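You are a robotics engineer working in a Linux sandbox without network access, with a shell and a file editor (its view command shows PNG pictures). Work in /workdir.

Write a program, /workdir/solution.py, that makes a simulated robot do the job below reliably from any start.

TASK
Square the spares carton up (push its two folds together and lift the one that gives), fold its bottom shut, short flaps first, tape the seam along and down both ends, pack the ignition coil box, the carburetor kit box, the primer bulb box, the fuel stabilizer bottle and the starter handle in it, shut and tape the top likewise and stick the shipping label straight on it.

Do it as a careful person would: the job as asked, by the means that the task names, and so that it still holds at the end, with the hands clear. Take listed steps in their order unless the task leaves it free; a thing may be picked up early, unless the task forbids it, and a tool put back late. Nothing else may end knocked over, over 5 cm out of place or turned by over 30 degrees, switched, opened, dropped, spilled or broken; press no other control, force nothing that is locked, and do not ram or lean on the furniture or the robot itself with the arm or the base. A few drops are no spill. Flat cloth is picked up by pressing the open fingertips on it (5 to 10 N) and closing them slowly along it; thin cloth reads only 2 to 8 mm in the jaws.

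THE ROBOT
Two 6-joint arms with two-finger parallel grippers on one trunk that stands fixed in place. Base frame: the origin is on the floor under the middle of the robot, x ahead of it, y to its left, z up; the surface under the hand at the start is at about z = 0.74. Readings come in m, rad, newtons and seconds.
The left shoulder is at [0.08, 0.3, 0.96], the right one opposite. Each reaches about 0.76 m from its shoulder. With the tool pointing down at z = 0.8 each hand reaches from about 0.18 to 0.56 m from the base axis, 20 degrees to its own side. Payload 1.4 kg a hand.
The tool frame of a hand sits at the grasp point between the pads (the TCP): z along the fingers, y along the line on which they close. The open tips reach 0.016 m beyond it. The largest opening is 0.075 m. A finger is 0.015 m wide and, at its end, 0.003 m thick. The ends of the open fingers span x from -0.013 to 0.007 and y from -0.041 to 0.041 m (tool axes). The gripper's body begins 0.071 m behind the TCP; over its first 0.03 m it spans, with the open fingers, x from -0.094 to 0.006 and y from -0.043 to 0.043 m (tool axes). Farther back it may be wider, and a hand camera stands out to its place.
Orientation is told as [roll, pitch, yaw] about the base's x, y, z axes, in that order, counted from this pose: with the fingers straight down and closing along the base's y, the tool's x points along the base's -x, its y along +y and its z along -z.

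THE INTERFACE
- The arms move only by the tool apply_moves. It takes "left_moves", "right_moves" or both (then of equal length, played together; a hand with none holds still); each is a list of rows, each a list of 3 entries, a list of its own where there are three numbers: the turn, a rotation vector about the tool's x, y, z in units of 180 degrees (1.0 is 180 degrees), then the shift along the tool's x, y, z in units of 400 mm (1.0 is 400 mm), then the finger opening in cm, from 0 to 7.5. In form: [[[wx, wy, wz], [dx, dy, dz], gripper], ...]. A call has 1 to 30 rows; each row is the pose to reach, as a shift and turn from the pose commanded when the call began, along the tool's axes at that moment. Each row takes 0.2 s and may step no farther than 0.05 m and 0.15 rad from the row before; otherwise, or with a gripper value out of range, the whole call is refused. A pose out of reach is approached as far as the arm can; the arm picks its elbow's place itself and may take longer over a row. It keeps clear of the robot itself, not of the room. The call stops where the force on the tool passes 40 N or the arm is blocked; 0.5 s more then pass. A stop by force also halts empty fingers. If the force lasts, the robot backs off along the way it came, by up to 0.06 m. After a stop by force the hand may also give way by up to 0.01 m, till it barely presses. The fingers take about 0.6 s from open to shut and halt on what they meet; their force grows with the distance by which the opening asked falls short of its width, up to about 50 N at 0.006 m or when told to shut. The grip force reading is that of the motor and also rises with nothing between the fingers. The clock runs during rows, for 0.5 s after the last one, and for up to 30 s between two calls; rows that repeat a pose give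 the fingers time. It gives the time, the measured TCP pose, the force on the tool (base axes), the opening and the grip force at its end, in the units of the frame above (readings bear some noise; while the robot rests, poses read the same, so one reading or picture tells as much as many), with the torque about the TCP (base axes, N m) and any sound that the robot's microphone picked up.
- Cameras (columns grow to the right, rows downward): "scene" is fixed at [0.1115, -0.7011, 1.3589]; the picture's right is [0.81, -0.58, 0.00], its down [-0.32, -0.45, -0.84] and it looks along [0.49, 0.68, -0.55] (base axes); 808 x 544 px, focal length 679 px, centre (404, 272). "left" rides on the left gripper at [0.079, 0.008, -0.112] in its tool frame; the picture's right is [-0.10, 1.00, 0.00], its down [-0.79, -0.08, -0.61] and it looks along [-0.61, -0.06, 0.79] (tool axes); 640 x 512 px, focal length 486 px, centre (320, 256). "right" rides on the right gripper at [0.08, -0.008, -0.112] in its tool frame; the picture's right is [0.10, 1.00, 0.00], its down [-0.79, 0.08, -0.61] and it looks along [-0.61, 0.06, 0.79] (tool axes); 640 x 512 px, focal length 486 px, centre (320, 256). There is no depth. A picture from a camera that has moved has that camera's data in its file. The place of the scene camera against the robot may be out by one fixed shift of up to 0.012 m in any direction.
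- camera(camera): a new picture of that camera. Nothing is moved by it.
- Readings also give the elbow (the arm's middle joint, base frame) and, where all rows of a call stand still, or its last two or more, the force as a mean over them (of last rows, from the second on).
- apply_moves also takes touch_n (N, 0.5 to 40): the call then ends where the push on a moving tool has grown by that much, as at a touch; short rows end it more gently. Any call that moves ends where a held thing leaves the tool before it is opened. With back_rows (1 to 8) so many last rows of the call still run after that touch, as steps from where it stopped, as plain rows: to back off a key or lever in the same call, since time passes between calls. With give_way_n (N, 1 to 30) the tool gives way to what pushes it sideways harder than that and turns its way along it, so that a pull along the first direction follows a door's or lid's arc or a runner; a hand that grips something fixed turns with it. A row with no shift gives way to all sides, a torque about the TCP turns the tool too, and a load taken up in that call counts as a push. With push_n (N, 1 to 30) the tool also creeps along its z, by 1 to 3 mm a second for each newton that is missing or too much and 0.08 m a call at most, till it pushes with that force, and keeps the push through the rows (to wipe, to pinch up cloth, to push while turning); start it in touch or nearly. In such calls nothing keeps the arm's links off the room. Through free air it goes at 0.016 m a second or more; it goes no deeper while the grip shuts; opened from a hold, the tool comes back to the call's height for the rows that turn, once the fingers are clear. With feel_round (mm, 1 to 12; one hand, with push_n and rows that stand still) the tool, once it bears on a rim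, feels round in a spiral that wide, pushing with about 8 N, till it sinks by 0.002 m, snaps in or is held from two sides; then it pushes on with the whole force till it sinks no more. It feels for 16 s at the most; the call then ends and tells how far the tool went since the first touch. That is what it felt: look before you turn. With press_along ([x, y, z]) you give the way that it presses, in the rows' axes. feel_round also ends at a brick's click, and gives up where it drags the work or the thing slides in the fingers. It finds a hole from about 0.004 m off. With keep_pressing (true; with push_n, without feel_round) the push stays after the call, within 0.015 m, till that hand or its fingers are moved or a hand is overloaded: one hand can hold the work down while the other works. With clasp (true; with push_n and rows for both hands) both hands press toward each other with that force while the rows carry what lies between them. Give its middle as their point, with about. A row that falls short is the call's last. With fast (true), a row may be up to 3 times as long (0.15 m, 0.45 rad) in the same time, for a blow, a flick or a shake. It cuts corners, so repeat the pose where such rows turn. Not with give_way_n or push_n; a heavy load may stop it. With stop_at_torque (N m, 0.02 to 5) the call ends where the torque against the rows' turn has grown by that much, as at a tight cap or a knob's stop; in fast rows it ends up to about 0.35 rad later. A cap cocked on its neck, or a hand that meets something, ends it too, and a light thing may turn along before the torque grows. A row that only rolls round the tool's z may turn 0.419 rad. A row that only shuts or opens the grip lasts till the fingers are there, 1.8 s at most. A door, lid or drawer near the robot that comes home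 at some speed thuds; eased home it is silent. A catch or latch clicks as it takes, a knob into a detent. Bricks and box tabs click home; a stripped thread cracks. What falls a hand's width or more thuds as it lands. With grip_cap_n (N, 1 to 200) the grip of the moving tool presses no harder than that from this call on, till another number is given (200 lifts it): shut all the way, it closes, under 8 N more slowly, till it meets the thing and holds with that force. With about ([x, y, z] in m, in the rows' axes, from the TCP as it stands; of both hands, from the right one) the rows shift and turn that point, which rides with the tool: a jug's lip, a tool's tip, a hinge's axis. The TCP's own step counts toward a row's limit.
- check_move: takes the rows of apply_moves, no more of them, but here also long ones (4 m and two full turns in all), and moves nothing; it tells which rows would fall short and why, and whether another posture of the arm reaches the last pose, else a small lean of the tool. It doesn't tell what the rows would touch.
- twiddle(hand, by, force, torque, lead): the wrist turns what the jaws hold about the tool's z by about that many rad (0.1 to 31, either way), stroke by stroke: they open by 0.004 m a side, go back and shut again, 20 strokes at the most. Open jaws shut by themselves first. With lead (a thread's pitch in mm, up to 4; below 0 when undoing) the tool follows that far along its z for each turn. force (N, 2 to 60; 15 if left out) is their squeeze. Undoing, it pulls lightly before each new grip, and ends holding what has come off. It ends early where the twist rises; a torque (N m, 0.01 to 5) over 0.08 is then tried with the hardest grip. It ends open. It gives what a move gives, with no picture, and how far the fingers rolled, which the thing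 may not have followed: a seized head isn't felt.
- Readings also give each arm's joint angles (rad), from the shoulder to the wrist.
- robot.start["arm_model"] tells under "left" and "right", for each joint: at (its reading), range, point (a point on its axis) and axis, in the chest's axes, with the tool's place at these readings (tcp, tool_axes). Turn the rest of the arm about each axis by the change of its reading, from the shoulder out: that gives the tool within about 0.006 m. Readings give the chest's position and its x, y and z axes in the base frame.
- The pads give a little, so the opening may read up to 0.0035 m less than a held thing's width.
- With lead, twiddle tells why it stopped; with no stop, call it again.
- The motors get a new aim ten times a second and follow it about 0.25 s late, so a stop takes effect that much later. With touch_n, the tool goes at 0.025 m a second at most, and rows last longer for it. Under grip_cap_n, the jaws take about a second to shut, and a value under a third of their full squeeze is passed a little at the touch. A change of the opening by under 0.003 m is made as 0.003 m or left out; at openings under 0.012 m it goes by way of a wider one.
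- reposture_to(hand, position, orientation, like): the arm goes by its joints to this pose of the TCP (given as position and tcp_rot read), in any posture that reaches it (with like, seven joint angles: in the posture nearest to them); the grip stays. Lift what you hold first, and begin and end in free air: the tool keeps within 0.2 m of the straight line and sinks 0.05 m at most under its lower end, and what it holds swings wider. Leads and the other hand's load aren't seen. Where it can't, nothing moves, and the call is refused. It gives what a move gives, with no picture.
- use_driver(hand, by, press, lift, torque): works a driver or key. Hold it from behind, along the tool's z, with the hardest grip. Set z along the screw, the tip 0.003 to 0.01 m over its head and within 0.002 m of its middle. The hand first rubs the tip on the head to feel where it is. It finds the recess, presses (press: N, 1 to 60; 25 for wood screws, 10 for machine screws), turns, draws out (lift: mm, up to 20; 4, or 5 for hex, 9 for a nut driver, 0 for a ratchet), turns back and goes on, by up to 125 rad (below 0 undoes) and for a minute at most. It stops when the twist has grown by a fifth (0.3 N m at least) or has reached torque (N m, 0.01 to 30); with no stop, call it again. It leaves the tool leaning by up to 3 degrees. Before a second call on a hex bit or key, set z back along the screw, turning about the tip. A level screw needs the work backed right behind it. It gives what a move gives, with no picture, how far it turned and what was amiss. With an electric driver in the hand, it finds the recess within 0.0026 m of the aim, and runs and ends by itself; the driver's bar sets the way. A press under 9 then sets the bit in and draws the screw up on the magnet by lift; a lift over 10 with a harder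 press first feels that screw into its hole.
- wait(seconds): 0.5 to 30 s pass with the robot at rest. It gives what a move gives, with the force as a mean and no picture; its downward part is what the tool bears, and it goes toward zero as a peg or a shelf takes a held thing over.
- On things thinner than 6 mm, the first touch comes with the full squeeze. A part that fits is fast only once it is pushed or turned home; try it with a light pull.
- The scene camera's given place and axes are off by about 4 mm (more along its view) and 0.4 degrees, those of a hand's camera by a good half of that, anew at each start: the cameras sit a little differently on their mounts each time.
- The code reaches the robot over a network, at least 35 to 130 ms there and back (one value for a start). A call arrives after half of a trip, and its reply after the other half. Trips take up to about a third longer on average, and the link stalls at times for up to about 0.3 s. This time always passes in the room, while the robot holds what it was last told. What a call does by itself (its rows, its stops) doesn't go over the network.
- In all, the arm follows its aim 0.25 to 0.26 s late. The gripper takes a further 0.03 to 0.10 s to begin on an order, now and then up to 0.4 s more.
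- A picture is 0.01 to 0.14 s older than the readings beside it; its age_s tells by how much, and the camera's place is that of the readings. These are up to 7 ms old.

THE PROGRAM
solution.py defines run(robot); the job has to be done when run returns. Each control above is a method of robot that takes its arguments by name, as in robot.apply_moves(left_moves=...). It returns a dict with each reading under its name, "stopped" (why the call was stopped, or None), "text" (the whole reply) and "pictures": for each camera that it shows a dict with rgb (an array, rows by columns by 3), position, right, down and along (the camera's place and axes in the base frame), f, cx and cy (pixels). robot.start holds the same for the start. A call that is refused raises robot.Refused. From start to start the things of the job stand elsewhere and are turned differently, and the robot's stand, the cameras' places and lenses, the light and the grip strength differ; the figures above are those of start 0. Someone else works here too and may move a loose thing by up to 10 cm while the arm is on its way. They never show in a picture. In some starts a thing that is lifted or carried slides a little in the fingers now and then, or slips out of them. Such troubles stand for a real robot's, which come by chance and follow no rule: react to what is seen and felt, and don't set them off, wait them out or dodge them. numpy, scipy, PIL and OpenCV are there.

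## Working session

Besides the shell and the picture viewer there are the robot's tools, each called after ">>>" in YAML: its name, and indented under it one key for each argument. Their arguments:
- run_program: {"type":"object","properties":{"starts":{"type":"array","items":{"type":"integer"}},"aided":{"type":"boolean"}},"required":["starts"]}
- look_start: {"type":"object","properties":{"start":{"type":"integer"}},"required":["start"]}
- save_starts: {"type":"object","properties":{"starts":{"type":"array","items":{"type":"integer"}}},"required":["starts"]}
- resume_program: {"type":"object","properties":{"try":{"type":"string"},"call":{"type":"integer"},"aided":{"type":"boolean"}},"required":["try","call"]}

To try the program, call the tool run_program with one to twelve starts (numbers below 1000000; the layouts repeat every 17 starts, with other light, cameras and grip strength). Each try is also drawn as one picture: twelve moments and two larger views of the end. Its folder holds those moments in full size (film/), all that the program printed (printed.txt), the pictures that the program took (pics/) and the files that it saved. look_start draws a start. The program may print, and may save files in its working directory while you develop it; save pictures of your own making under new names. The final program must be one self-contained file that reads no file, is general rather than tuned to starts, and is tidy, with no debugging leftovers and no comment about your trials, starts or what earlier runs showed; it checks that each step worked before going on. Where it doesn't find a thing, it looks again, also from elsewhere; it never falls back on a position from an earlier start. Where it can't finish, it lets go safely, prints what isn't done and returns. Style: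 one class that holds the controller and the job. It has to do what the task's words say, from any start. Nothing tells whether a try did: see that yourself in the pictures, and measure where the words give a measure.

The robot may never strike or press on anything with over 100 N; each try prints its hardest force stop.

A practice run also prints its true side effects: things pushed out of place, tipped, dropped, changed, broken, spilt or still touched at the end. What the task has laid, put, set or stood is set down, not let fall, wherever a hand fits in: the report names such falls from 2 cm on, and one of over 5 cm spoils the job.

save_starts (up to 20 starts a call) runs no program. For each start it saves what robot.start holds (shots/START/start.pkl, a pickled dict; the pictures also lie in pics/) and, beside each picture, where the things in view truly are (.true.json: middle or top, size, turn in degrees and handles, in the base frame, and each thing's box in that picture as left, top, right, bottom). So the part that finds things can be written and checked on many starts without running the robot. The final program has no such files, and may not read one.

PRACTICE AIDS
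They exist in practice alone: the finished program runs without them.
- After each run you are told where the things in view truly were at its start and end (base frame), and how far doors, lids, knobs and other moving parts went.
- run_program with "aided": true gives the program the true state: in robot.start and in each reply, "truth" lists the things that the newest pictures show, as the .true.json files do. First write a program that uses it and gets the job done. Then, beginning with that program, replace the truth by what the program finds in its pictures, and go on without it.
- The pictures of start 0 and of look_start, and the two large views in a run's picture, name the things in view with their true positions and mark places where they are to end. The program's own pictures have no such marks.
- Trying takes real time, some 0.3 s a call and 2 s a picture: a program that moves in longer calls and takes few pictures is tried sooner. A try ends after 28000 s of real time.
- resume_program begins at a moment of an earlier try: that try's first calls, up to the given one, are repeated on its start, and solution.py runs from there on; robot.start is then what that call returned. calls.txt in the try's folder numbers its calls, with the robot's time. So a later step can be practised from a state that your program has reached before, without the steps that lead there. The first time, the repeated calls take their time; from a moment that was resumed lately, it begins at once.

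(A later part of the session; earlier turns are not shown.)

```bash
cd /workdir && cat src/f_arrange.py
```

```text
    # ------------------------------------------------------------ handling things

    def take(self, h, name, grasp):
        """Grips a thing from above and lifts it."""
        ware, expected = WARES[name], jaw_width(name, grasp)
        self.approach(h, name, (grasp[0] + 0.065 * self.things[name].axes[2], grasp[1]), min(7.5, 100 * expected + 2.5))
        p, R = gripping(self.things[name], grasp)
        self.move({h: [(p + 0.024 * UP, R)]}, speed=0.08)
        self.settle(h, within=0.002)
        self.move({h: [(p,)]}, speed=0.04, hold=1)
        self.settle(h, within=0.002)
        self.nudge(h, grip=0, hold=5, strict=False, grip_cap_n=ware.squeeze)
        print("   grip", name[:7], self.reading[h + "_width"], self.reading[h + "_grasp_force"])  #D
        thing, width = self.things[name], self.reading[h + "_width"]
        if not -0.006 < width - expected < 0.004:
            self.move({h: [(p, R), (p, R, min(7.5, 100 * width + 2.5))]}, speed=0.04, hold=3, strict=False)
            self.astray, self.doubts[name] = (name, h), self.doubts[name] + 1
            if name in SPARES and min(abs(width - ware.size[1:])) < 0.003:
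                self.things[name] = lying(name, thing.origin, about(UP, heading(thing.axes[:, 0])) @ about(X, 90 * (thing.axes[2, 2] > 0.5)))
            raise RuntimeError(f"the {name} wasn't gripped as it should be")
        self.homes.setdefault(name, self.things.pop(name))
        self.doubts[name] = 0
        self.hold(h, name, grasp)
        self.nudge(h, 0.01 * UP, speed=0.03)
        self.nudge(h, 0.05 * UP, speed=0.08)
        self.see_held(h)

    def put(self, h, goal, rise=0.06):
        """Sets what a hand holds down from above."""
        hand, name = self.hand[h], self.hand[h].load
        self.travel(h, *gripping(altered(goal, origin=goal.origin + rise * UP), hand.grasp))
        self.see_held(h)
        if rise > 0.06:
            self.check_carton()
        p, R = gripping(goal, hand.grasp)
        for height, speed in ((rise, 0.08), (0.02, 0.08)):
            self.move({h: [(p + height * UP, R)]}, speed=speed)
            self.settle(h, within=0.002)
        self.move({h: [(p + 0.004 * UP,)]}, speed=0.04)
        hand.weight = 0.0
        self.move({h: [(p, R, None, -0.5 * UP)]}, speed=0.03, hold=1)
        self.rep(h)  #D
        along = level(heading(R[:, 0]))
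        self.nudge(h, along * ((p + R @ hand.contact - self.point(h)) @ along), speed=0.03, hold=1)
        self.rep(h)  #D
        opening, out = 100 * jaw_width(name, hand.grasp) + 0.9, 0.03 * unit(UP - R[:, 1] * R[2, 1] * (abs(R[2, 1]) > 0.5))
        self.hold(h)
        del self.homes[name]
        self.things[name] = lying(name, goal.origin, about(UP, heading(goal.axes[:, 0])), lowest(moved(SHAPES[name], goal.origin, goal.axes)))
        self.nudge(h, grip=opening, push=ZERO, hold=3)
        self.move({h: [(p + out,)]}, speed=0.05)
        self.move({h: [(p + out + (rise - 0.03) * UP,)]})

    def plan_move(self, name, goal, rise=0.06, leans=(0,)):
        """Which hand takes a spare to the goal, with which grasp, and how it lands there; None if neither can."""
        spare, thing, plans = SPARES[name], self.things[name], []
        way, end, tilt, ahead, lean, pitch = np.array(list(product(
            (0, 180), (0, 180), (-40, -30, -20, -15, -10, -5, 0, 10, 20, 30, 40), np.unique(np.linspace(*spare.stretch, 5)),
            leans, (0, 7, -7) if len(leans) > 1 else (0,)))).T
        G = about(UP, way) @ about(Y, -tilt) @ about(X, 180)
        g = np.outer(ahead, X) + max(0.005, spare.size[2] - 0.019) * UP - G @ TIP
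        A = goal.axes @ about(X, lean) @ about(Y, pitch) @ about(UP, end)
        o = goal.origin + np.outer(np.abs(A[:, 2, :2]) @ spare.size[:2] / 2, UP)
        boxes, table = self.obstacles(name)[1:], FURNITURE[:1]
        flaps = [(centre, axes, half + 0.015) for centre, axes, half in panels(self.carton)[8:] if rise > 0.06]
        take, put = (thing.origin + g @ thing.axes.T, thing.axes @ G), (o + np.einsum("nij,nj->ni", A, g), A @ G)
        costs = 8 * abs(ahead - np.mean(spare.stretch)) + abs(lean) / 100 + abs(tilt) / 300 + abs(pitch) / 50
        for h in HANDS:
            slack = 0.01 * level(heading(thing.origin - COLUMN * vec(1, SIDE[h], 1)))
            stages = [(put[0] + height * UP, put[1], boxes, table) for height in (0, rise / 3, rise)]
            stages += [(take[0] + shift, take[1], boxes + flaps, table) for shift in (ZERO, 0.065 * UP + slack)]
            k, worth = self.best(h, stages, costs, 100 * spare.width + 0.5)
            if k is not None:
                plans.append(SimpleNamespace(hand=h, grasp=(g[k], G[k]), goal=make_thing(o[k], A[k]), rise=rise, worth=worth))
                print("   move plan", name[:7], h, way[k], end[k], tilt[k], ahead[k], lean[k], pitch[k], round(worth, 2))  #D
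        return max(plans, key=lambda plan: plan.worth, default=None)

    def transfer(self, name, plan):
        self.park(OTHER[plan.hand])
        self.take(plan.hand, name, plan.grasp)
        self.put(plan.hand, plan.goal, plan.rise)

    # ------------------------------------------------------------ making room

    def on_table(self, points):
        """How far inside the table's edge points lie."""
        centre, axes, half = self.table
        return (half - np.abs((points - centre) @ axes))[..., :2].min(-1)

    def fixtures(self):
        """The things on the table that mustn't be pushed."""
        return self.obstacles("carton", *SPARES)[len(FURNITURE):]

    def choose_places(self):
        """Where the carton is to stand: across the robot for most work, and slanted for the long flaps and the tape."""
        def worth(place, usual):
            room = min(box_distance(place.origin, self.fixtures()).min() - 0.175, self.on_table(place.origin) - 0.09, 0)
            return 3 * room - norm(place.origin[:2] - usual)

        def taping_worth(place):
            p, R = zip(*gun_poses(GUN_GRASP, place), *gun_poses(GUN_GRASP, altered(place, origin=place.origin - FLAP * UP)))
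            ease = self.ease("right", np.array(p), np.array(R), 2.2, self.obstacles("carton", "tape gun", *SPARES)).min()
            return worth(place, (0.42, -0.02)) + 0.08 * min(ease, 0.6) - abs(heading(place.axes[:, 0]) - 150) / 1000

        places = [standing(make_carton(vec(x, y, 0), about(UP, 90)))
                  for x, y in product(np.arange(0.37, 0.46, 0.01), np.arange(-0.06, 0.09, 0.02))]
        self.across = max(places, key=lambda place: worth(place, (0.39, 0)))
        self.hold("right", "tape gun", GUN_GRASP)
        self.slanted = max((shifted(place, (0, 0, twist)) for place, twist in product(places, (48, 54, 60))), key=taping_worth)
        self.hold("right")
        print("   places", self.across.origin, self.slanted.origin, heading(self.slanted.axes[:, 0]))  #D

    def work_zone(self):
        """Where no spare should lie: round the places of the carton, and behind them."""
        return [(self.across.origin + 0.2 * X, np.eye(3), vec(0.2, 0.15, 1))] + [
            box for place in (self.across, self.slanted) for box in disc(place.origin, 0.19, 1)]

    def plan_drag(self, name, thing, half, changes, costs):
        """The best way to slide a thing of this half size by one of the changes (x, y, turn), as the changes along it."""
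        grid = np.array(list(product(*[np.linspace(-size, size, int(size / 0.015) + 2) for size in half[:2]], [0])))
        grid, shares = grid @ about(UP, heading(thing.axes[:, 0])).T, np.linspace(0, 1, 13)[:, None]
        detours = np.r_[[ZERO], np.random.default_rng(0).normal(0, vec(0.05, 0.05, 15 * changes[:, 2].any()), (40, 3))]
        loose = self.obstacles(name, "tape gun", "label feeder", "leaflet")[len(FURNITURE):]
        found, least = None, np.inf
        for k in np.argsort(costs):
            if costs[k] < least:
                paths = shares * changes[k] + (1 - np.abs(2 * shares - 1)) * detours[:, None]
                middles = (thing.origin + paths) * vec(1, 1, 0) + (TABLE + 0.008) * UP
                points = middles[:, :, None] + (grid @ about(UP, -paths[..., 2].ravel())).reshape(*paths.shape[:2], -1, 3)
                hard = box_distance(points, self.fixtures()).min((2, 3))
                totals = (costs[k] + norm(detours / vec(0.3, 0.3, 150)) + 0.4 * (box_distance(points, loose).min((1, 2)) < 0.008).sum(1)
                          + 200 * np.maximum(np.minimum(hard[0, 0] - 0.002 + 0.05 * shares.T, 0.02) - hard, 0).max(1)
                          + 100 * np.maximum(0.05 - self.on_table(middles)[:, 4:].min(1), 0))
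                if totals.min() < least:
                    found, least = paths[totals.argmin()], totals.min()
        print("   drag plan", name[:7], found[6], found[-1], round(least, 2))  #D
        return found

    def plan_press(self, name, thing, path, options, above=0.05):
        """The tool poses in which the hands press on a thing along its path, or None. An option is {hand: spot from its middle}."""
        flat, boxes = name == "carton", self.obstacles(name)
        body = panels(thing) if flat else moved(SHAPES[name], thing.origin, thing.axes)
        top, turns = vec(*thing.origin[:2], TABLE + (2.5 * CARD if flat else SPARES[name].size[2])), self.turns[self.turns[:, 2, 2] < -0.4]

        def poses(spot, change, R, rise=0.0):
            return touching(top + vec(*change[:2], rise) + about(UP, change[2]) @ spot, UP, R), R

        def stages_of(option, h):
            stages = []
            for change, rise in [(path[0], above), (path[-1], above)] + [(change, 0) for change in path[::3]]:
                spin = about(UP, change[2])
                stages.append((*poses(option[h], change, turns, rise), boxes, moved(body, top - spin @ top + vec(*change[:2], 0), spin)))
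            return stages, 1 + turns[:, 2, 2]

        found, worth = self.share(options, stages_of)
        print("   press", name[:7], found and {h: turns[k][:, 2].round(1) for h, k in found[1].items()}, round(worth, 2))  #D
        return found and {h: [poses(found[0][h], change, turns[k]) for change in path] for h, k in found[1].items()}

    def drag(self, ways, rise):
        """Slides a thing over the table by pressing the fingertips on it; tells whether they have stayed on it."""
        self.move({h: [(way[0][0] + 0.01 * UP, way[0][1])] for h, way in ways.items()}, speed=0.06)
        self.settle(*ways, within=0.002)
        self.move({h: [way[0], (None, None, None, -7 * UP)] for h, way in ways.items()}, speed=0.04, hold=2)
        self.rep(*ways)  #D
        self.move({h: [(*b, None, 7 * (0.3 * unit(b[0] - a[0]) - UP)) for a, b in zip(way, way[1:])] for h, way in ways.items()},
                  speed=0.05, hold=1, strict=False)
        self.rep(*ways)  #D
        stayed = all(self.pose(h)[0][2] > way[-1][0][2] - 0.014 for h, way in ways.items())
        self.move({h: [(*self.pose(h), None, ZERO), (self.pose(h)[0] + rise * UP,)] for h in ways}, speed=0.06)
        return stayed

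    def drag_spare(self, name, path):
        old = self.things[name]
        ways = self.plan_press(name, old, path, [{h: -0.22 * SPARES[name].size[2] * unit(path[1])} for h in HANDS])
        if not ways:
            raise RuntimeError(f"the {name} is out of reach")
        (h, way), = ways.items()
        self.park(OTHER[h])
        if self.doubts.pop(name, 0) > 1:
            self.travel(h, way[0][0] + 0.05 * UP, way[0][1], 0)
        else:
            self.approach(h, name, ((way[0][0] + 0.05 * UP - old.origin) @ old.axes, old.axes.T @ way[0][1]), 0)
        stayed = self.drag({h: [(p + self.things[name].origin - old.origin, R) for p, R in way]}, 0.05)
        self.things[name] = shifted(old, path[-1 if stayed else 2])
        self.see(name, h)

    def topple(self, name):
        """Lays a spare flat that stands on a narrow side: grips it by its faces and sets it down leaning, so that it tips over."""
        thing, boxes, plans = self.things[name], self.obstacles(name)[1:], []
        top, middle = max(((c[2] + np.abs(R[2]) @ half, c) for c, R, half in moved(SHAPES[name], thing.origin, thing.axes)), key=lambda pair: pair[0])
        edge = np.cross(thing.axes[:, 2], UP)
        way, tilt = np.array(list(product((0, 180), range(-40, 41, 10)))).T
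        R = frame(UP, edge) @ about(UP, way) @ about(Y, -tilt) @ about(X, 180)
        g, G = (vec(*middle[:2], top - 0.017) - R @ TIP - thing.origin) @ thing.axes, thing.axes.T @ R
        for h, spot, lean, twist in product(HANDS, (middle, self.free_spots(name, middle, self.work_zone())[0][0]), (55, -55), (0, 45, -45)):
            goal = lying(name, spot, about(UP, twist) @ about(edge, lean) @ thing.axes)
            stages = [(at.origin + g @ at.axes.T + rise * UP, at.axes @ G, boxes, FURNITURE[:1]) for at in (thing, goal) for rise in (0, 0.065)]
            k, worth = self.best(h, stages, abs(tilt) / 100 + 10 * max(0.08 - box_distance(spot, boxes).min(), 0), 100 * SPARES[name].size[2] + 2)
            if k is not None:
                plans.append(SimpleNamespace(hand=h, grasp=(g[k], G[k]), goal=goal, rise=0.06, worth=worth))
        if not plans:
            raise RuntimeError(f"the {name} can't be laid flat")
        plan = self.good_enough(plans)
        self.transfer(name, plan)
        self.see(name, plan.hand)

    def free_spots(self, name, near, zone):
        """Handy places for a spare outside the zone, the best first: the place, its bearing from the arm and its cost."""
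        side, reach, bearing = np.array(list(product((1, -1), np.arange(0.26, 0.57, 0.05), range(-60, 125, 7)))).T
        spots = np.c_[COLUMN[0] + reach * cos(bearing), side * (COLUMN[1] + reach * sin(bearing)), np.full(len(side), TABLE)]
        room = np.minimum(box_distance(spots, self.obstacles(name)[1:]).min(1), self.on_table(spots) + 0.015)
        costs = (norm(spots - near) + 10 * np.maximum(0.09 - room, 0) + 3 * np.maximum(abs(reach - 0.37) - 0.06, 0)
                 + 0.3 * (side < 0) + (norm(spots - near) < 0.03) + 9 * (room < 0.06))
        inside = box_distance(spots, zone).min(1) < 0.055
        costs = costs + inside * (1 + 2 * norm(spots - spots[np.argmin(costs + 9 * inside)]))
        free = [k for k in np.argsort(costs) if room[k] > 0.06]
        if not free:
            raise RuntimeError(f"there is no room for the {name}")
        return spots[free], (side * bearing)[free], costs[free]

    def bring(self, name, zone):
        """Moves a spare to a handy place outside the zone: carries it where it can be gripped, else drags it.

        One that can't be made out may lean on something; pressed on and dragged, it comes to lie flat."""
        thing, clear = self.things[name], self.doubts[name] < 2
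        if thing.axes[2, 2] < 0.5:
            if clear:
                return self.topple(name)
            thing = self.things[name] = lying(name, thing.origin + thing.axes @ SPARES[name].middle, np.eye(3))
        spots, bearings, costs = self.free_spots(name, thing.origin, zone)
        for (spot, bearing), twist in product(zip(spots[:8], bearings) if clear and self.plan_move(name, thing) else [], (0, 45, -45)):
            plan = self.plan_move(name, make_thing(spot, about(UP, bearing + twist)))
            if plan and plan.worth > 0:
                return self.transfer(name, plan)
        shifts = (spots - thing.origin) * vec(1, 1, 0)
        return self.drag_spare(name, self.plan_drag(name, thing, SPARES[name].size / 2, shifts, 3 * costs + 60 * np.maximum(norm(shifts) - 0.25, 0)))

    def plan_sliding(self, carton, patience, above):
        """The path on which the flat carton goes to where both hands get at its folds, and where the hands may press on it."""
        goals = np.array([(*carton.origin[:2], heading(carton.axes[:, 0])),
                          *product(np.arange(0.33, 0.46, 0.03), np.arange(-0.06, 0.13, 0.03), range(-125, -54, 10))])
        changes, costs = wrap(goals - goals[0]), np.abs(wrap(goals - vec(0.38, 0, -85))) @ vec(10, 6, 0.02)
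        worths = [self.square_worth(shifted(carton, change)) for change in changes]
        path = self.plan_drag("carton", carton, FLAT, changes, costs - (norm(changes) == 0) / patience + np.interp(worths, (-3, 0, 0.6), (30, 2, 0)))
        options = [{h: 0.09 * SIDE[h] * level(90 + twist - path[-1][2] / 2) for h in HANDS} for twist in (0, 25, -25)]
        if not path.any() or self.plan_press("carton", carton, path, options, above):
            return path, options
        return self.plan_drag("carton", carton, FLAT, changes[1:] * vec(1, 1, 0), costs[1:]), [{h: ZERO} for h in HANDS]

    def clear(self, zone):
        """Takes all spares out of a zone."""
        for _ in range(12):
            inside = [name for name in SPARES if box_distance(
                self.things[name].origin + SPARES[name].balls[:, :3] @ self.things[name].axes.T, zone).min() < SPARES[name].size[2] / 2]
            print("   astray", inside)  #D
            if not inside:
                return
            self.bring(min(inside, key=lambda name: norm(self.things[name].origin - COLUMN)), zone)
        raise RuntimeError("the work place couldn't be cleared")

    def arrange(self):
        """Clears the work place of spares, and slides the flat carton there."""
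        for slides in range(5):
            flat, rise = opened(self.carton, 2.0), 0.04 + WIDTH * sin(self.carton.skew)
            path, options = self.plan_sliding(flat, 1 / (1 + slides), rise)
            zone = [(c.origin, about(UP, heading(c.axes[:, 0])), FLAT + 0.01) for c in (shifted(flat, change) for change in path)]
            origin, axes, _ = zone[-1]
            self.clear(zone[2:] * bool(path.any()) + [(origin - 0.025 * axes[:, 0], axes, FLAT + vec(0.03, 0.01, 0)),
                                                      (origin - FLAT[0] * axes[:, 0], axes, vec(0.1, 0.07, 1))] + self.work_zone())
            if not path.any():
                return
            ways = self.plan_press("carton", flat, path, options, rise)
            if ways:
                self.reach({h: [(way[0][0] + rise * UP, way[0][1], 0)] for h, way in ways.items()})
                self.drag(ways, rise)
                self.carton, self.maybe = shifted(self.carton, path[-1]), [shifted(flat, path[-1]), self.carton]
                self.see_carton()
        raise RuntimeError("the flat carton couldn't be slid to the work place")
```

```bash
cd /workdir && cat src/b_things.py | sed -n 1,220p
```

```text
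# ---------------------------------------------------------------- the things of the job

LENGTH, WIDTH, HEIGHT, CARD, FLAP = 0.21, 0.15, 0.096, 0.0035, 0.075
FLAT = vec((LENGTH + WIDTH) / 2 + CARD, HEIGHT / 2 + FLAP, 1)
BOTTOM, TOP = 0, 1
LONG, SHORT = (0, 2), (1, 3)
CREASE = (0.3, 0.23)
FURNITURE = [(vec(0.5, 0, TABLE - 0.05), np.eye(3), vec(0.6, 0.9, 0.05)),
             (vec(0.05, 0, 0.8), np.eye(3), vec(0.125, 0.445, 0.065)),
             (vec(0, 0, 1.3), np.eye(3), vec(0.05, 0.05, 0.5))]

# The tape gun as it lies on its side: x from the handle to the roller, z up from the table. The roller's middle is
# given as it sags when the gun is held by its handle.
ROLLER, ROLLER_RADIUS = vec(0.1425, -0.048, 0.024), 0.012
ROLL, HANDLE = vec(0.039, 0.008, 0.031), vec(-0.0875, -0.0185, 0.0285)
GUN_BOXES = [(HANDLE, np.eye(3), vec(0.066, 0.011, 0.017)), (ROLL, np.eye(3), vec(0.05, 0.05, 0.027)),
             (vec(0.115, -0.027, 0.028), about(UP, -40), vec(0.047, 0.017, 0.028))]
GUN_BALLS = np.array([(*(HANDLE + x * X), 0.018) for x in (-0.05, -0.02, 0.01, 0.04)]
                     + [(*(ROLL + 0.036 * level(a) + z * UP), 0.018) for a in range(0, 360, 45) for z in (-0.012, 0.012)]
                     + [(*(ROLLER + vec(x, y, z)), 0.012) for x, y in ((0, 0), (-0.022, 0.016), (-0.045, 0.025))
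                        for z in (-0.011, 0.007, 0.021)])
GUN_GRASP = vec(-0.04, -0.0185, 0.023), np.diag([1.0, -1.0, -1.0])

# How far the roller goes down the ends and how near to an edge, how hard it presses, and how the gun's nose
# leads (degrees) at places along the seam.
LEGS, BRINK, ROLLER_FORCE = 0.046, 0.01, 5.5
LEANS = [-0.1, -0.02, 0.1, 0.12], [0, -5, -44, -48]


def make_spare(size, slot, stretch, width):
    size = vec(*size)
    balls = np.c_[CUBE[1::3] * (size - size[2]) / 2 + size[2] / 2 * UP, np.full(9, size[2] / 2 + 0.002)]
    return SimpleNamespace(size=size, slot=vec(*slot), stretch=stretch, width=width, squeeze=15, weight=0.7,
                           middle=size[2] / 2 * UP, balls=balls)


# The spares in the order of packing: the size (the jaws close along y), the place on the carton's floor (along,
# across, up), and the stretch of x and the width at which to grip. What is tall goes to the middle, so that the
# short flaps can be creased down into the carton.
SPARES = {"carburetor kit box": make_spare((0.075, 0.048, 0.024), (-0.045, -0.032, 0), (-0.024, 0.024), 0.048),
          "fuel stabilizer bottle": make_spare((0.088, 0.044, 0.026), (0.046, -0.032, 0), (-0.026, 0.006), 0.044),
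          "ignition coil box": make_spare((0.085, 0.052, 0.036), (0, 0.031, 0), (-0.02, 0.02), 0.052),
          "primer bulb box": make_spare((0.05, 0.04, 0.032), (0, -0.039, 0.026), (-0.008, 0.008), 0.04),
          "starter handle": make_spare((0.044, 0.078, 0.02), (0, 0.029, 0.036), (0.01, 0.01), 0.026)}
WARES = SPARES | {"tape gun": SimpleNamespace(width=0.023, squeeze=200, weight=4.5, middle=vec(0.022, -0.006, 0.028), balls=GUN_BALLS)}

# The label's feeder has its front toward -y, and the label juts out over it. A label that is held droops by so many degrees.
LABEL, LABEL_END = vec(0.076, 0.114, 0), vec(0, -0.083, 0.075)
PEEL, CORNER_PEEL = vec(0, -0.072, 0.054), vec(0, -0.025, 0.075)
LAYING = (45, 0.03), (5,), (5, 0.03, 0.04)
FEEDER_EDGE, LABEL_ASIDE, DROOP = vec(0, -0.06, 0.074), 0.028, 14
LABEL_BOX = (LABEL_END + LABEL[1] / 2 * Y, np.eye(3), LABEL / 2 + 0.0002 * UP)
SHAPES = {name: [(spare.size[2] / 2 * UP, np.eye(3), spare.size / 2)] for name, spare in SPARES.items()}
SHAPES["starter handle"] = [(vec(-0.012, 0, 0.01), np.eye(3), vec(0.01, 0.039, 0.01)),
                            (vec(0.01, 0, 0.01), np.eye(3), vec(0.012, 0.0105, 0.008))]
SHAPES["tape gun"] = GUN_BOXES
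SHAPES["label feeder"] = [(0.0375 * UP, np.eye(3), vec(0.06, 0.059, 0.0375)), LABEL_BOX]
SHAPES["label"] = [LABEL_BOX]
SHAPES["leaflet"] = [(vec(0, -0.048, 0.133), about(X, 70), vec(0.21, 0.141, 0.003)),
                     (vec(0, 0.03, 0.09), np.eye(3), vec(0.15, 0.065, 0.09))]
SHAPES["unknown"] = [(vec(0.3, 0, 0.8), np.eye(3), vec(0.8, 0.9, 0.05)), (vec(0.7, 0, 0.8), np.eye(3), vec(0.36, 0.9, 0.2))]


def disc(centre, radius, half_height):
    return [(centre, about(UP, a), vec(radius * cos(11), radius * sin(15), half_height)) for a in range(0, 180, 30)]


# What the things look like: their parts, each with its colours. The first colour tells the thing from the others.
LOOKS = {name: [([(*SHAPES[name][0][:2], SHAPES[name][0][2] - 0.0006)], key + " grey white")]
         for name, key in zip(SPARES, ("green", "red", "blue", "orange card", "dark"))}
LOOKS["fuel stabilizer bottle"] = [([(vec(-0.01, 0, 0.013), np.eye(3), vec(0.0335, 0.0215, 0.0105)),
                                     (vec(0.0335, 0, 0.013), np.eye(3), vec(0.0095, 0.0087, 0.008))], "red grey white"),
                                   ([(vec(-0.01, 0, 0.025), np.eye(3), vec(0.0245, 0.0137, 0.001))], "white")]
LOOKS["starter handle"] = [([(vec(-0.012, 0, 0.0115), np.eye(3), vec(0.0085, 0.0365, 0.005))]
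                            + [(vec(0.008, s * 0.005, 0.011), about(UP, -s * 17), vec(0.012, 0.005, 0.005)) for s in (-1, 1)], "dark")]
LOOKS["leaflet"] = [(SHAPES["leaflet"][:1], "white card")]
LOOKS["label feeder"] = [([(vec(0, 0.003, 0.0365), np.eye(3), vec(0.0575, 0.053, 0.036)), LABEL_BOX], "dark grey white"),
                         ([LABEL_BOX], "white")]
LOOKS["tape gun"] = [([(HANDLE, np.eye(3), vec(0.065, 0.01, 0.015))], "red"), (disc(ROLL, 0.053, 0.024), "card red orange")]
LOOKS["label"] = [([LABEL_BOX], "white")]
ON_TABLE = ["tape gun", "label feeder", "leaflet", *list(SPARES)[::-1]]


def make_thing(origin, axes):
    return SimpleNamespace(origin=origin, axes=axes)


def make_carton(origin, axes, skew=90.0):
    """A carton: x along it, z to its top, the front wall at +y. Flaps: bottom and top of front, right, back, left."""
    return SimpleNamespace(origin=origin, axes=axes, skew=skew, flaps=np.zeros((2, 4)), taped=())


def altered(thing, **changes):
    return SimpleNamespace(**{**vars(thing), **changes})


def shifted(thing, change):
    """The thing, shifted by x, y and turned about the upright by so many degrees."""
    return altered(thing, origin=thing.origin + vec(*change[:2], 0), axes=about(UP, change[2]) @ thing.axes)


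def bent(carton, end, flaps, angle):
    angles = carton.flaps.copy()
    angles[end, list(flaps)] = angle
    return altered(carton, flaps=angles)


def walls(carton):
    """For each wall: its middle, the direction along it, the direction into the carton and half its length."""
    rise = WIDTH * vec(cos(carton.skew), -sin(carton.skew), 0)
    a, b = -LENGTH / 2 * X, LENGTH / 2 * X
    corners = carton.origin + (np.array([a, b, b + rise, a + rise, a]) - rise / 2) @ carton.axes.T
    along = unit(np.diff(corners, axis=0))
    inward = np.cross(along, carton.axes[:, 2])
    return (corners[:-1] + corners[1:]) / 2 - inward * CARD / 2, along, inward, vec(LENGTH, WIDTH, LENGTH, WIDTH) / 2


def flap_frame(carton, end, wall, angle):
    """A flap's hinge, the direction from there to its edge, and its outer face's normal."""
    middle, _, inward, _ = walls(carton)
    out = (2 * end - 1) * carton.axes[:, 2]
    hinge = middle[wall] + out * (HEIGHT / 2 - CARD * (wall % 2))
    return hinge, out * cos(angle) + inward[wall] * sin(angle), out * sin(angle) - inward[wall] * cos(angle)


def panels(carton):
    """The four walls, the four bottom flaps and the four top flaps as boxes."""
    middle, along, inward, half = walls(carton)
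    z, rim = carton.axes[:, 2], HEIGHT / 2 - CARD * (np.arange(4) % 2)
    boxes = [(middle[i], np.stack([along[i], z, inward[i]], 1), vec(half[i], rim[i], CARD / 2)) for i in range(4)]
    for end, i in product((BOTTOM, TOP), range(4)):
        out, c, s = (2 * end - 1) * z, cos(carton.flaps[end, i]), sin(carton.flaps[end, i])
        edge = out * c + inward[i] * s
        boxes.append((middle[i] + out * rim[i] + edge * FLAP / 2, np.stack([along[i], edge, out * s - inward[i] * c], 1),
                      vec(half[i] - 0.003, FLAP / 2, CARD / 2)))
    return boxes


def lowest(boxes):
    return min(c[2] - np.abs(R[2]) @ half for c, R, half in boxes)


def standing(carton, **changes):
    """The carton, changed, at the height at which it rests on the table."""
    carton = altered(carton, **changes)
    return altered(carton, origin=carton.origin + (TABLE - lowest(panels(carton))) * UP)


def flat_carton(x, y, bearing):
    """The carton as it lies flat on its front wall; the fold that gives points along the bearing."""
    return standing(make_carton(vec(x, y, 0), about(UP, bearing) @ about(X, -90), 2.0))


def opened(carton, skew):
    """The carton with its walls at this angle and its front wall where it was."""
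    return altered(carton, skew=skew, origin=carton.origin + walls(carton)[0][0] - walls(altered(carton, skew=skew))[0][0])


def parts_of(name, thing):
    """What a thing looks like where it is: boxes and their colours."""
    if name == "carton":
        return [(panels(thing), "card")]
    return [(moved(boxes, thing.origin, thing.axes), colours) for boxes, colours in LOOKS[name]]


def lying(name, spot, axes, floor=TABLE):
    """A thing that is turned so and rests on a floor, with its origin over the spot."""
    return make_thing(vec(*spot[:2], floor - lowest(moved(SHAPES[name], ZERO, axes))), axes)


def twins(name, thing):
    """The poses in which a spare looks much as in this one."""
    flipped = altered(thing, origin=thing.origin + thing.axes @ (-0.024 * X * (name == "starter handle")))
    return [shifted(thing, (0, 0, 90)), shifted(flipped, (0, 0, 180))] * bool(name in SPARES and thing.axes[2, 2] > 0.5)


def apart(a, b):
    """How far two poses of a small thing differ."""
    return norm(a.origin - b.origin) + 0.04 * norm(rotvec_of(a.axes.T @ b.axes))


def gripping(thing, grasp):
    """The tool's pose for a grasp, which is its place and axes in the thing's own."""
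    return thing.origin + thing.axes @ grasp[0], thing.axes @ grasp[1]


def jaw_width(name, grasp):
    """How wide a thing is between the jaws."""
    return SPARES[name].size[2] if abs(grasp[1][2, 1]) > 0.5 else WARES[name].width


def seam(carton, toward=150):
    """The middle of the carton's upper face, and the direction along it."""
    along = level(heading(carton.axes[:, 0]))
    return carton.origin + (HEIGHT + CARD) / 2 * UP, along * np.sign(along @ level(toward))


def tape_way(carton):
    """The roller's way up one end, along the seam and down the other: on each face its first and last spot, and the normal."""
    top, along = seam(carton)
    first, last = top - (LENGTH / 2 + CARD) * along, top + (LENGTH / 2 + CARD) * along
    return [(first - LEGS * UP, first - BRINK * UP, -along), (first + BRINK * along, last - BRINK * along, UP),
            (last - BRINK * UP, last - LEGS * UP, along)]


def gun_pose(grasp, carton, spot, normal, gap=0.0, lean=None):
    """The tool pose that puts the roller over a spot of the carton, with the gun's nose leading by lean degrees."""
    (top, along), roller = seam(carton), spot + (ROLLER_RADIUS + gap) * normal
    lean = np.interp((roller - top) @ along, *LEANS) if lean is None else lean
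    axes = frame(np.cross(UP, along), along * sin(lean) - UP * cos(lean))
    return gripping(make_thing(roller - axes @ ROLLER, axes), grasp)


def gun_poses(grasp, carton):
    """Tool poses all along the tape's way."""
    way = tape_way(carton)
    return [gun_pose(grasp, carton, way[0][0], way[0][2], 0.01)] + [
        gun_pose(grasp, carton, spot, normal) for first, last, normal in way for spot in np.linspace(first, last, 5 if normal[2] else 2)]
```

```bash
cd /workdir && cat src/c_see.py; cat p5.py
```

```text
# ---------------------------------------------------------------- pictures

# A tint is log(red / green) + i log(blue / green). Colours: the hue, seen from the table's tint, and the
# strengths between which a pixel comes to count.
TABLE_TINT, GREY_TINT = -0.05 - 0.08j, 0.08 + 0.09j
COLOURS = {"blue": (130, 0.1, 0.4), "green": (-150, 0.12, 0.4), "red": (0, 0.25, 0.6), "orange": (-47, 0.5, 0.75),
           "card": (-41, 0.03, 0.36)}
EDGE = np.r_[np.linspace(0.04, 0.16, 10), 0, -np.linspace(0.16, 0.04, 10)]

# How far off the arms, the scene camera and a thing's pose may be, and how far from a model edges are sought.
ARM_SPREAD, SCENE_SPREAD = np.repeat([0.02, 0.02, 0.01, 0.002, 0.004], 3), np.repeat([0.007, 0.006], 3)
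POSE_SPREAD = vec(0.03, 0.03, 15)
NEAR = (0.012, 0.007, 0.004, 0.004)
FAR = (0.03, 0.02) + NEAR


def ramp(value, low, high):
    return np.clip((value - low) / (high - low), 0, 1)


def camera_pose(shot):
    axes = np.array([shot["right"], shot["down"], shot["along"]]).T
    return np.array(shot["position"]), Rotation.from_matrix(axes).as_matrix()


def project(picture, points):
    """The pixels (..., 2) of points (..., 3), and their depths."""
    local = (points - picture.eye) @ picture.axes
    return picture.centre + picture.focal * local[..., :2] / np.maximum(local[..., 2:], 0.01), local[..., 2]


def blocked(eye, points, boxes, reach=np.inf):
    """Whether the rays from the eye through the points meet a box within reach (1 is as far as the point)."""
    centre, axes, half = (np.array(part) for part in zip(*boxes))
    start = np.einsum("...bi,bij->...bj", eye[..., None, :] - centre, axes)
    rays = np.einsum("ni,bij->nbj", points - eye, axes) + 1e-12
    a, b = (-half - start) / rays, (half - start) / rays
    near, far = np.minimum(a, b).max(2), np.maximum(a, b).min(2)
    return ((near < far) & (far > 0) & (near < reach)).any(1)


def shadow(picture, hulls):
    """The pixels that convex bodies cover, each given by its corners."""
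    cover = np.zeros((2 * picture.centre[::-1]).astype(int), np.uint8)
    for corners in hulls:
        pixels, depth = project(picture, corners)
        if depth.min() > 0.01:
            cv2.fillConvexPoly(cover, cv2.convexHull(np.clip(pixels, -9000, 9000).astype(np.int32)), 1)
    return cover


def develop(rgb, cover):
    """A picture's four layers: two of tint as against a usual table's, light, and whether it is uncovered."""
    logs = np.log(cv2.GaussianBlur(rgb.astype(np.float32), (0, 0), 0.9) + 8)
    red, blue = logs[..., 0] - logs[..., 1], logs[..., 2] - logs[..., 1]
    red = np.where(logs[..., 0] > np.log(255), np.maximum(red, -0.7 * blue), red)
    layers = [red - TABLE_TINT.real, blue - TABLE_TINT.imag, logs.mean(2) - 4.4, 2 - 4 * cover.astype(np.float32)]
    return np.clip(128.5 + 80 * np.dstack(layers), 0, 255).astype(np.uint8)


def balance(picture, table):
    """Makes a developed picture's tint and light count from those of the table."""
    red, blue, light, free = (picture.image.transpose(2, 0, 1) - np.float32(128)) / 80
    unclipped = ramp(light, 1.135, 1.1)
    red, blue = (red - table.real) * unclipped, (blue - table.imag) * unclipped
    bare = (np.exp(-(red ** 2 + blue ** 2) / 0.002) * unclipped * (free > 0) * (light > -0.2))[::8, ::8] + 1e-6
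    lit = bare * light[::8, ::8]
    local = (cv2.GaussianBlur(lit, (0, 0), 3) + 0.01 * lit.sum() / bare.sum()) / (cv2.GaussianBlur(bare, (0, 0), 3) + 0.01)
    picture.image[..., :3] = np.clip(128.5 + 80 * np.dstack([red, blue, light - cv2.resize(local, light.shape[::-1])]), 0, 255)


def table_tint(pictures, spots):
    """The most common tint near the usual that developed pictures show at these spots of the table."""
    shown = [tones(picture, project(picture, spots[None, ~blocked(picture.eye, spots, FURNITURE[1:], 1)])[0])
             for picture in pictures]
    tints = np.concatenate([[0]] + [tint[(np.abs(tint) < 0.2) & (light < 1.08)] for _, tint, light in shown])
    table = np.median(tints.real) + 1j * np.median(tints.imag)
    for _ in range(6):
        table = np.average(tints, weights=np.exp(-np.abs(tints - table) ** 2 / 0.002))
    return complex(table)


def sample(image, pixels):
    """An image's values at pixels (n, m, 2); 0 outside it."""
    return cv2.remap(image, np.clip(pixels, -9, 9999).astype(np.float32) - 0.5, None, cv2.INTER_LINEAR)


def tones(picture, pixels):
    """Which of the pixels (n, m, 2) can be seen, and the tint and light of those."""
    values = sample(picture.image, pixels)
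    seen = values[..., 3] == 255
    red, blue, light, _ = (values[seen].T - np.float32(128)) / 80
    return seen, red + 1j * blue, light


def likeness(picture, pixels, colours):
    """How much the pixels (n, m, 2) look like one of these colours, from 0 to 1; nan where they can't be seen."""
    (seen, tint, light), values, maps = tones(picture, pixels), np.full(pixels.shape[:2], np.nan, np.float32), []
    pale = ramp(np.abs(tint - 0.8 * GREY_TINT), 0.28, 0.18)
    grey = ramp((tint * np.conj(GREY_TINT)).real / abs(GREY_TINT) ** 2, 0.2, 0.8)
    for colour in colours.split():
        if colour in COLOURS:
            hue, low, high = COLOURS[colour]
            maps.append(ramp(np.abs(tint), low, high) * ramp(np.abs(wrap(np.angle(tint, deg=True) - hue)), 36, 20))
        elif colour == "table":
            maps.append(ramp(np.abs(tint), 0.11, 0.06) * ramp(light, -0.9, -0.5))
        elif colour == "bare":
            maps.append(ramp(np.abs(tint), 0.065, 0.03) * ramp(light, -0.9, -0.5))
        else:
            maps.append(pale * {"grey": grey, "white": ramp(light, 0.06, 0.26), "dark": grey * ramp(light, -0.2, -0.55)}[colour])
    values[seen] = np.max(maps, 0)
    return values


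def tape_depth(pictures, spot, normal, across, others):
    """How much less blue a spot of the seam is than the card beside it, or nan. From some sides the tape's gloss hides that."""
    aside, depths = np.array([-0.012, -0.006, 0.006, 0.012, -0.048, -0.042, -0.036, 0.036, 0.042, 0.048]), []
    for picture in pictures:
        seen, tint, _ = tones(picture, project(picture, spot + aside[None, :, None] * across)[0])
        if (seen[0, :4].all() and seen.sum() >= 7 and unit(picture.eye - spot) @ normal > 0.3
                and not blocked(picture.eye, spot[None], others, 1)[0]):
            depths.append(np.median(tint[4:].imag) - np.median(tint[:4].imag))
    return max(depths, default=np.nan)


def box_points(boxes, which, places):
    centre, axes, half = (np.array(part)[which] for part in zip(*boxes))
    return centre + np.einsum("nij,nj->ni", axes, places * half)


def outline(picture, boxes, others):
    """Points on the outline of boxes that the others don't hide.

    For each: the box, the place in it (-1 to 1 each way), the pixel and the outward normal."""
    which, places, ways = [], [], []
    for i, (centre, axes, half) in enumerate(boxes):
        eye, step = (picture.eye - centre) @ axes, 9 * max(norm(picture.eye - centre), 0.2) / picture.focal
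        for a, b, c in product(range(3), (-1, 1), (-1, 1)):
            count = int(2 * half[a] / step + 0.5)
            if count and (b * eye[a - 1] > half[a - 1]) != (c * eye[a - 2] > half[a - 2]):
                edge = np.zeros((count, 3))
                edge[:, a], edge[:, a - 1], edge[:, a - 2] = (2 * np.arange(count) + 1) / count - 1, b, c
                which, places, ways = which + [i] * count, places + list(edge), ways + [axes[:, a]] * count
    which, places, ways = np.array(which, int), np.reshape(places, (-1, 3)), np.reshape(ways, (-1, 3))
    points = box_points(boxes, which, places)
    pixels, depth = project(picture, points)
    out = unit(np.cross(ways, points - picture.eye))
    out *= (np.sign((out * (points - box_points(boxes, which, 0))).sum(1)) * depth / picture.focal)[:, None]
    keep = (depth > 0.04) & (np.abs(pixels - picture.centre) < picture.centre - 4).all(1)
    for beyond, among, reach in ((0.3, boxes, np.inf), (5, boxes, np.inf), (0, others, 0.98)):
        keep[keep] = ~blocked(picture.eye, (points + beyond * out)[keep], among, reach)
    return which[keep], places[keep], pixels[keep], unit(out[keep] @ picture.axes[:, :2])


def find_edges(picture, colours, pixels, normals, reach):
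    """How far along the normals the colours end (nan where they don't), and which points can be seen at all."""
    steps = np.arange(-reach - 5, reach + 5.1, 0.5)
    profiles = likeness(picture, pixels[:, None] + normals[:, None] * steps[:, None], colours)
    drop = np.lib.stride_tricks.sliding_window_view(profiles, len(EDGE), 1) @ EDGE
    best = np.nan_to_num(drop - 0.25 * np.abs(steps[10:-10]) / reach, nan=-1).argmax(1)
    return np.where(drop[np.arange(len(best)), best] > 0.35, steps[10:-10][best], np.nan), ~np.isnan(drop[:, 2 * reach])


def fit(build, guess, spread, pictures, reaches, others, expected=0):
    """Fits a model to the edges in pictures. build(values) gives its parts and may move the cameras.

    Gives the values, the share of the outline in sight that lies on an edge, and that outline's length in points."""
    values = np.array(guess, float)
    for reach in (*reaches, None):
        matches, good, seen = [], 0, 0
        for (k, (boxes, colours)), picture in product(enumerate(build(values)), pictures):
            which, places, pixels, normals = outline(picture, boxes, others)
            if len(which):
                scale = picture.focal / max(norm(boxes[0][0] - picture.eye), 0.15)
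                far = max(3, round((reach or 0.006) * scale))
                offsets, visible = find_edges(picture, colours, pixels, normals, far)
                ok = ~np.isnan(offsets)
                good, seen = good + (visible & (np.abs(offsets) < max(2, 0.003 * scale))).sum(), seen + visible.sum()
                targets = (pixels * normals).sum(1) + offsets
                matches.append((k, picture, which[ok], places[ok], normals[ok], targets[ok], np.full(ok.sum(), far / 4)))
        if reach is None or not matches:
            return values, good / max(seen, 1), seen

        def misses(trial):
            parts = build(trial)
            return np.concatenate([(project(picture, box_points(parts[k][0], which, places))[0] * normals).sum(1) - targets
                                   for k, picture, which, places, normals, targets, _ in matches])

        miss, scales = misses(values), np.concatenate([match[-1] for match in matches])
        slopes = np.stack([misses(values + 1e-3 * step) - miss for step in np.diag(spread)], 1) * 1e3
        change = np.zeros(len(values))
        for _ in range(8):
            weighted = slopes.T / (1 + ((miss + slopes @ change) / scales) ** 2) / np.maximum(2 * scales, 3) ** 2
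            change = -np.linalg.solve(weighted @ slopes + np.eye(len(values)), weighted @ miss + (values - expected) / spread)
        values = values + change * spread


def search(parts, middle, face, pictures, others, reach, bearings, random):
    """The likeliest changes (x, y, turn about the middle) that bring parts to where the pictures show them.

    face: axes whose third is the way in which the thing chiefly shows. What the other boxes cover doesn't count."""
    marks, free = [], [1 - shadow(picture, [c + (CUBE * (half + 0.004)) @ R.T for c, R, half in others]) for picture in pictures]
    for boxes, colours in parts[::-1]:
        boxes = moved(boxes, -vec(*middle[:2], TABLE), np.eye(3))
        inside = box_points(boxes, np.arange(100) % len(boxes), random.uniform(-0.9, 0.9, (100, 3)))
        local = inside @ face
        width = 0.012 + 0.04 * np.ptp(local, axis=0).max()
        ring = random.uniform(local.min(0) - 2 * width * (1 - UP), local.max(0) + 2 * width * (1 - UP), (1500, 3)) @ face.T
        ring = ring[np.abs(box_distance(ring, boxes).min(1) - width) < width / 2][:50]
        marks += [(inside, colours, 1), (ring, colours, -0.5)]
    marks += [(inside, colours.split()[0], 1), (ring, "table", face[2, 2] ** 2)]
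    cell = 0.55 * width
    count, rim = int(reach / cell), int(max(norm(points[:, :2]).max() for points, _, _ in marks) / cell) + 1
    grid = cell * np.moveaxis(np.mgrid[-count - rim:count + rim + 1, -count - rim:count + rim + 1], 0, -1)

    @cache
    def evidence(colours, height):
        """The sums over the pictures of likeness and of sight, each to be multiplied by the normal of the face seen."""
        world, total = np.dstack([middle[:2] + grid, np.full(grid.shape[:2], TABLE + 1.5 * cell * height)]), 0
        for picture, mask in zip(pictures, free):
            view, pixels = (picture.eye - world) / (picture.eye[2] - TABLE), project(picture, world)[0]
            like = likeness(picture, pixels, colours) - 0.3
            sight = ~np.isnan(like) * sample(mask, pixels) / np.maximum(norm(view), 0.5) ** 3
            total = total + np.float32(view) * np.float32([np.nan_to_num(like) * sight, sight])[..., None]
        return total

    size, found = 2 * count + 1, []
    scores = np.zeros((len(bearings), size, size), np.float32)
    for score, axes in zip(scores, about(UP, bearings)):
        for points, colours, weight in marks:
            cells = np.round(points @ axes.T / vec(cell, cell, 1.5 * cell)).astype(int) + [rim, rim, 0]
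            layers = {k: evidence(colours, k) @ np.float32(axes @ face[:, 2]) for k in set(cells[:, 2])}
            layers = {k: like / (np.abs(sight) + 0.5) for k, (like, sight) in layers.items()}
            score += weight / len(points) * sum(layers[k][i:i + size, j:j + size] for i, j, k in cells)
        score[(middle[:2] + grid[rim:-rim, rim:-rim]) @ (axes @ face)[:2, 2] > 0.01] = -9
    for _ in range(6):
        k, i, j = np.unravel_index(scores.argmax(), scores.shape)
        found.append(np.r_[grid[i + rim, j + rim], bearings[k]])
        scores[np.abs(wrap(bearings - bearings[k])) < 45, max(i - 5, 0):i + 6, max(j - 5, 0):j + 6] = -9
    return found
"""offline harness on pics.pkl / states.pkl"""
import glob,sys,time,os,pickle
os.chdir('/workdir')
from dat import sheet
exec(''.join(open(f).read() for f in sorted(glob.glob('/workdir/src/[a-z]_*.py'))))
class Rob:
    rows=0; Refused=Exception
def records(run):
    f=open(f'/workdir/runs/{run}/pics.pkl','rb'); yield pickle.load(f)
    try:
        while True: yield pickle.load(f)
    except EOFError: pass
def setup(run,call=10**6,lo=0,hi=None,rgb=False):
    it=records(run); r=Rob(); r.start=next(it); os.makedirs('tmp/p',exist_ok=True); os.chdir('tmp/p'); P=Dev(r,state=(run,call)); os.chdir('/workdir'); pics=[]
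    P.save=lambda:0
    for d in it:
        if not lo<=d['n']<=(hi or call): continue
        p=SimpleNamespace(**d); im=cv2.imdecode(p.png,1)
        hid=shadow(p,p.cover); hid[410:]|=p.source in HANDS; p.image=develop(im,hid); pics.append(p)
        if rgb: p.rgb=im
        del p.png
    P.place_cameras(pics)
    if run<'072' and pics: P.learn_tints(pics)
    else:
        for p in pics: balance(p,P.tints[p.source])
    return P,pics
def draw(P,p,name,thing,size=None,mag=1):
    im=cv2.resize(p.rgb,None,fx=mag,fy=mag,interpolation=cv2.INTER_CUBIC); U=[]
    for b,c in parts_of(name,thing):
        w,pl,px,nm=outline(p,b,P.obstacles(name,'unknown'))
        if not len(w): continue
        sc=p.focal/max(norm(b[0][0]-p.eye),.15); off,vis=find_edges(p,c,px,nm,max(3,round(.006*sc))); U+=list(px[vis])
        for u,o,v in zip(px,off,vis):
            if v: cv2.circle(im,tuple((u*mag*16-8).astype(int)),24,(0,255,0) if abs(o)<max(2,.003*sc) else (255,0,255),-1,cv2.LINE_AA,4)
    if len(U)<8: return None
    if size is None: return im
    c=(np.min(U,0)+np.max(U,0))/2*mag; s=int(max(np.ptp(U,axis=0).max()*1.3,size)*mag)
    return cv2.getRectSubPix(im,(int(s*1.25),s),tuple(c))
```

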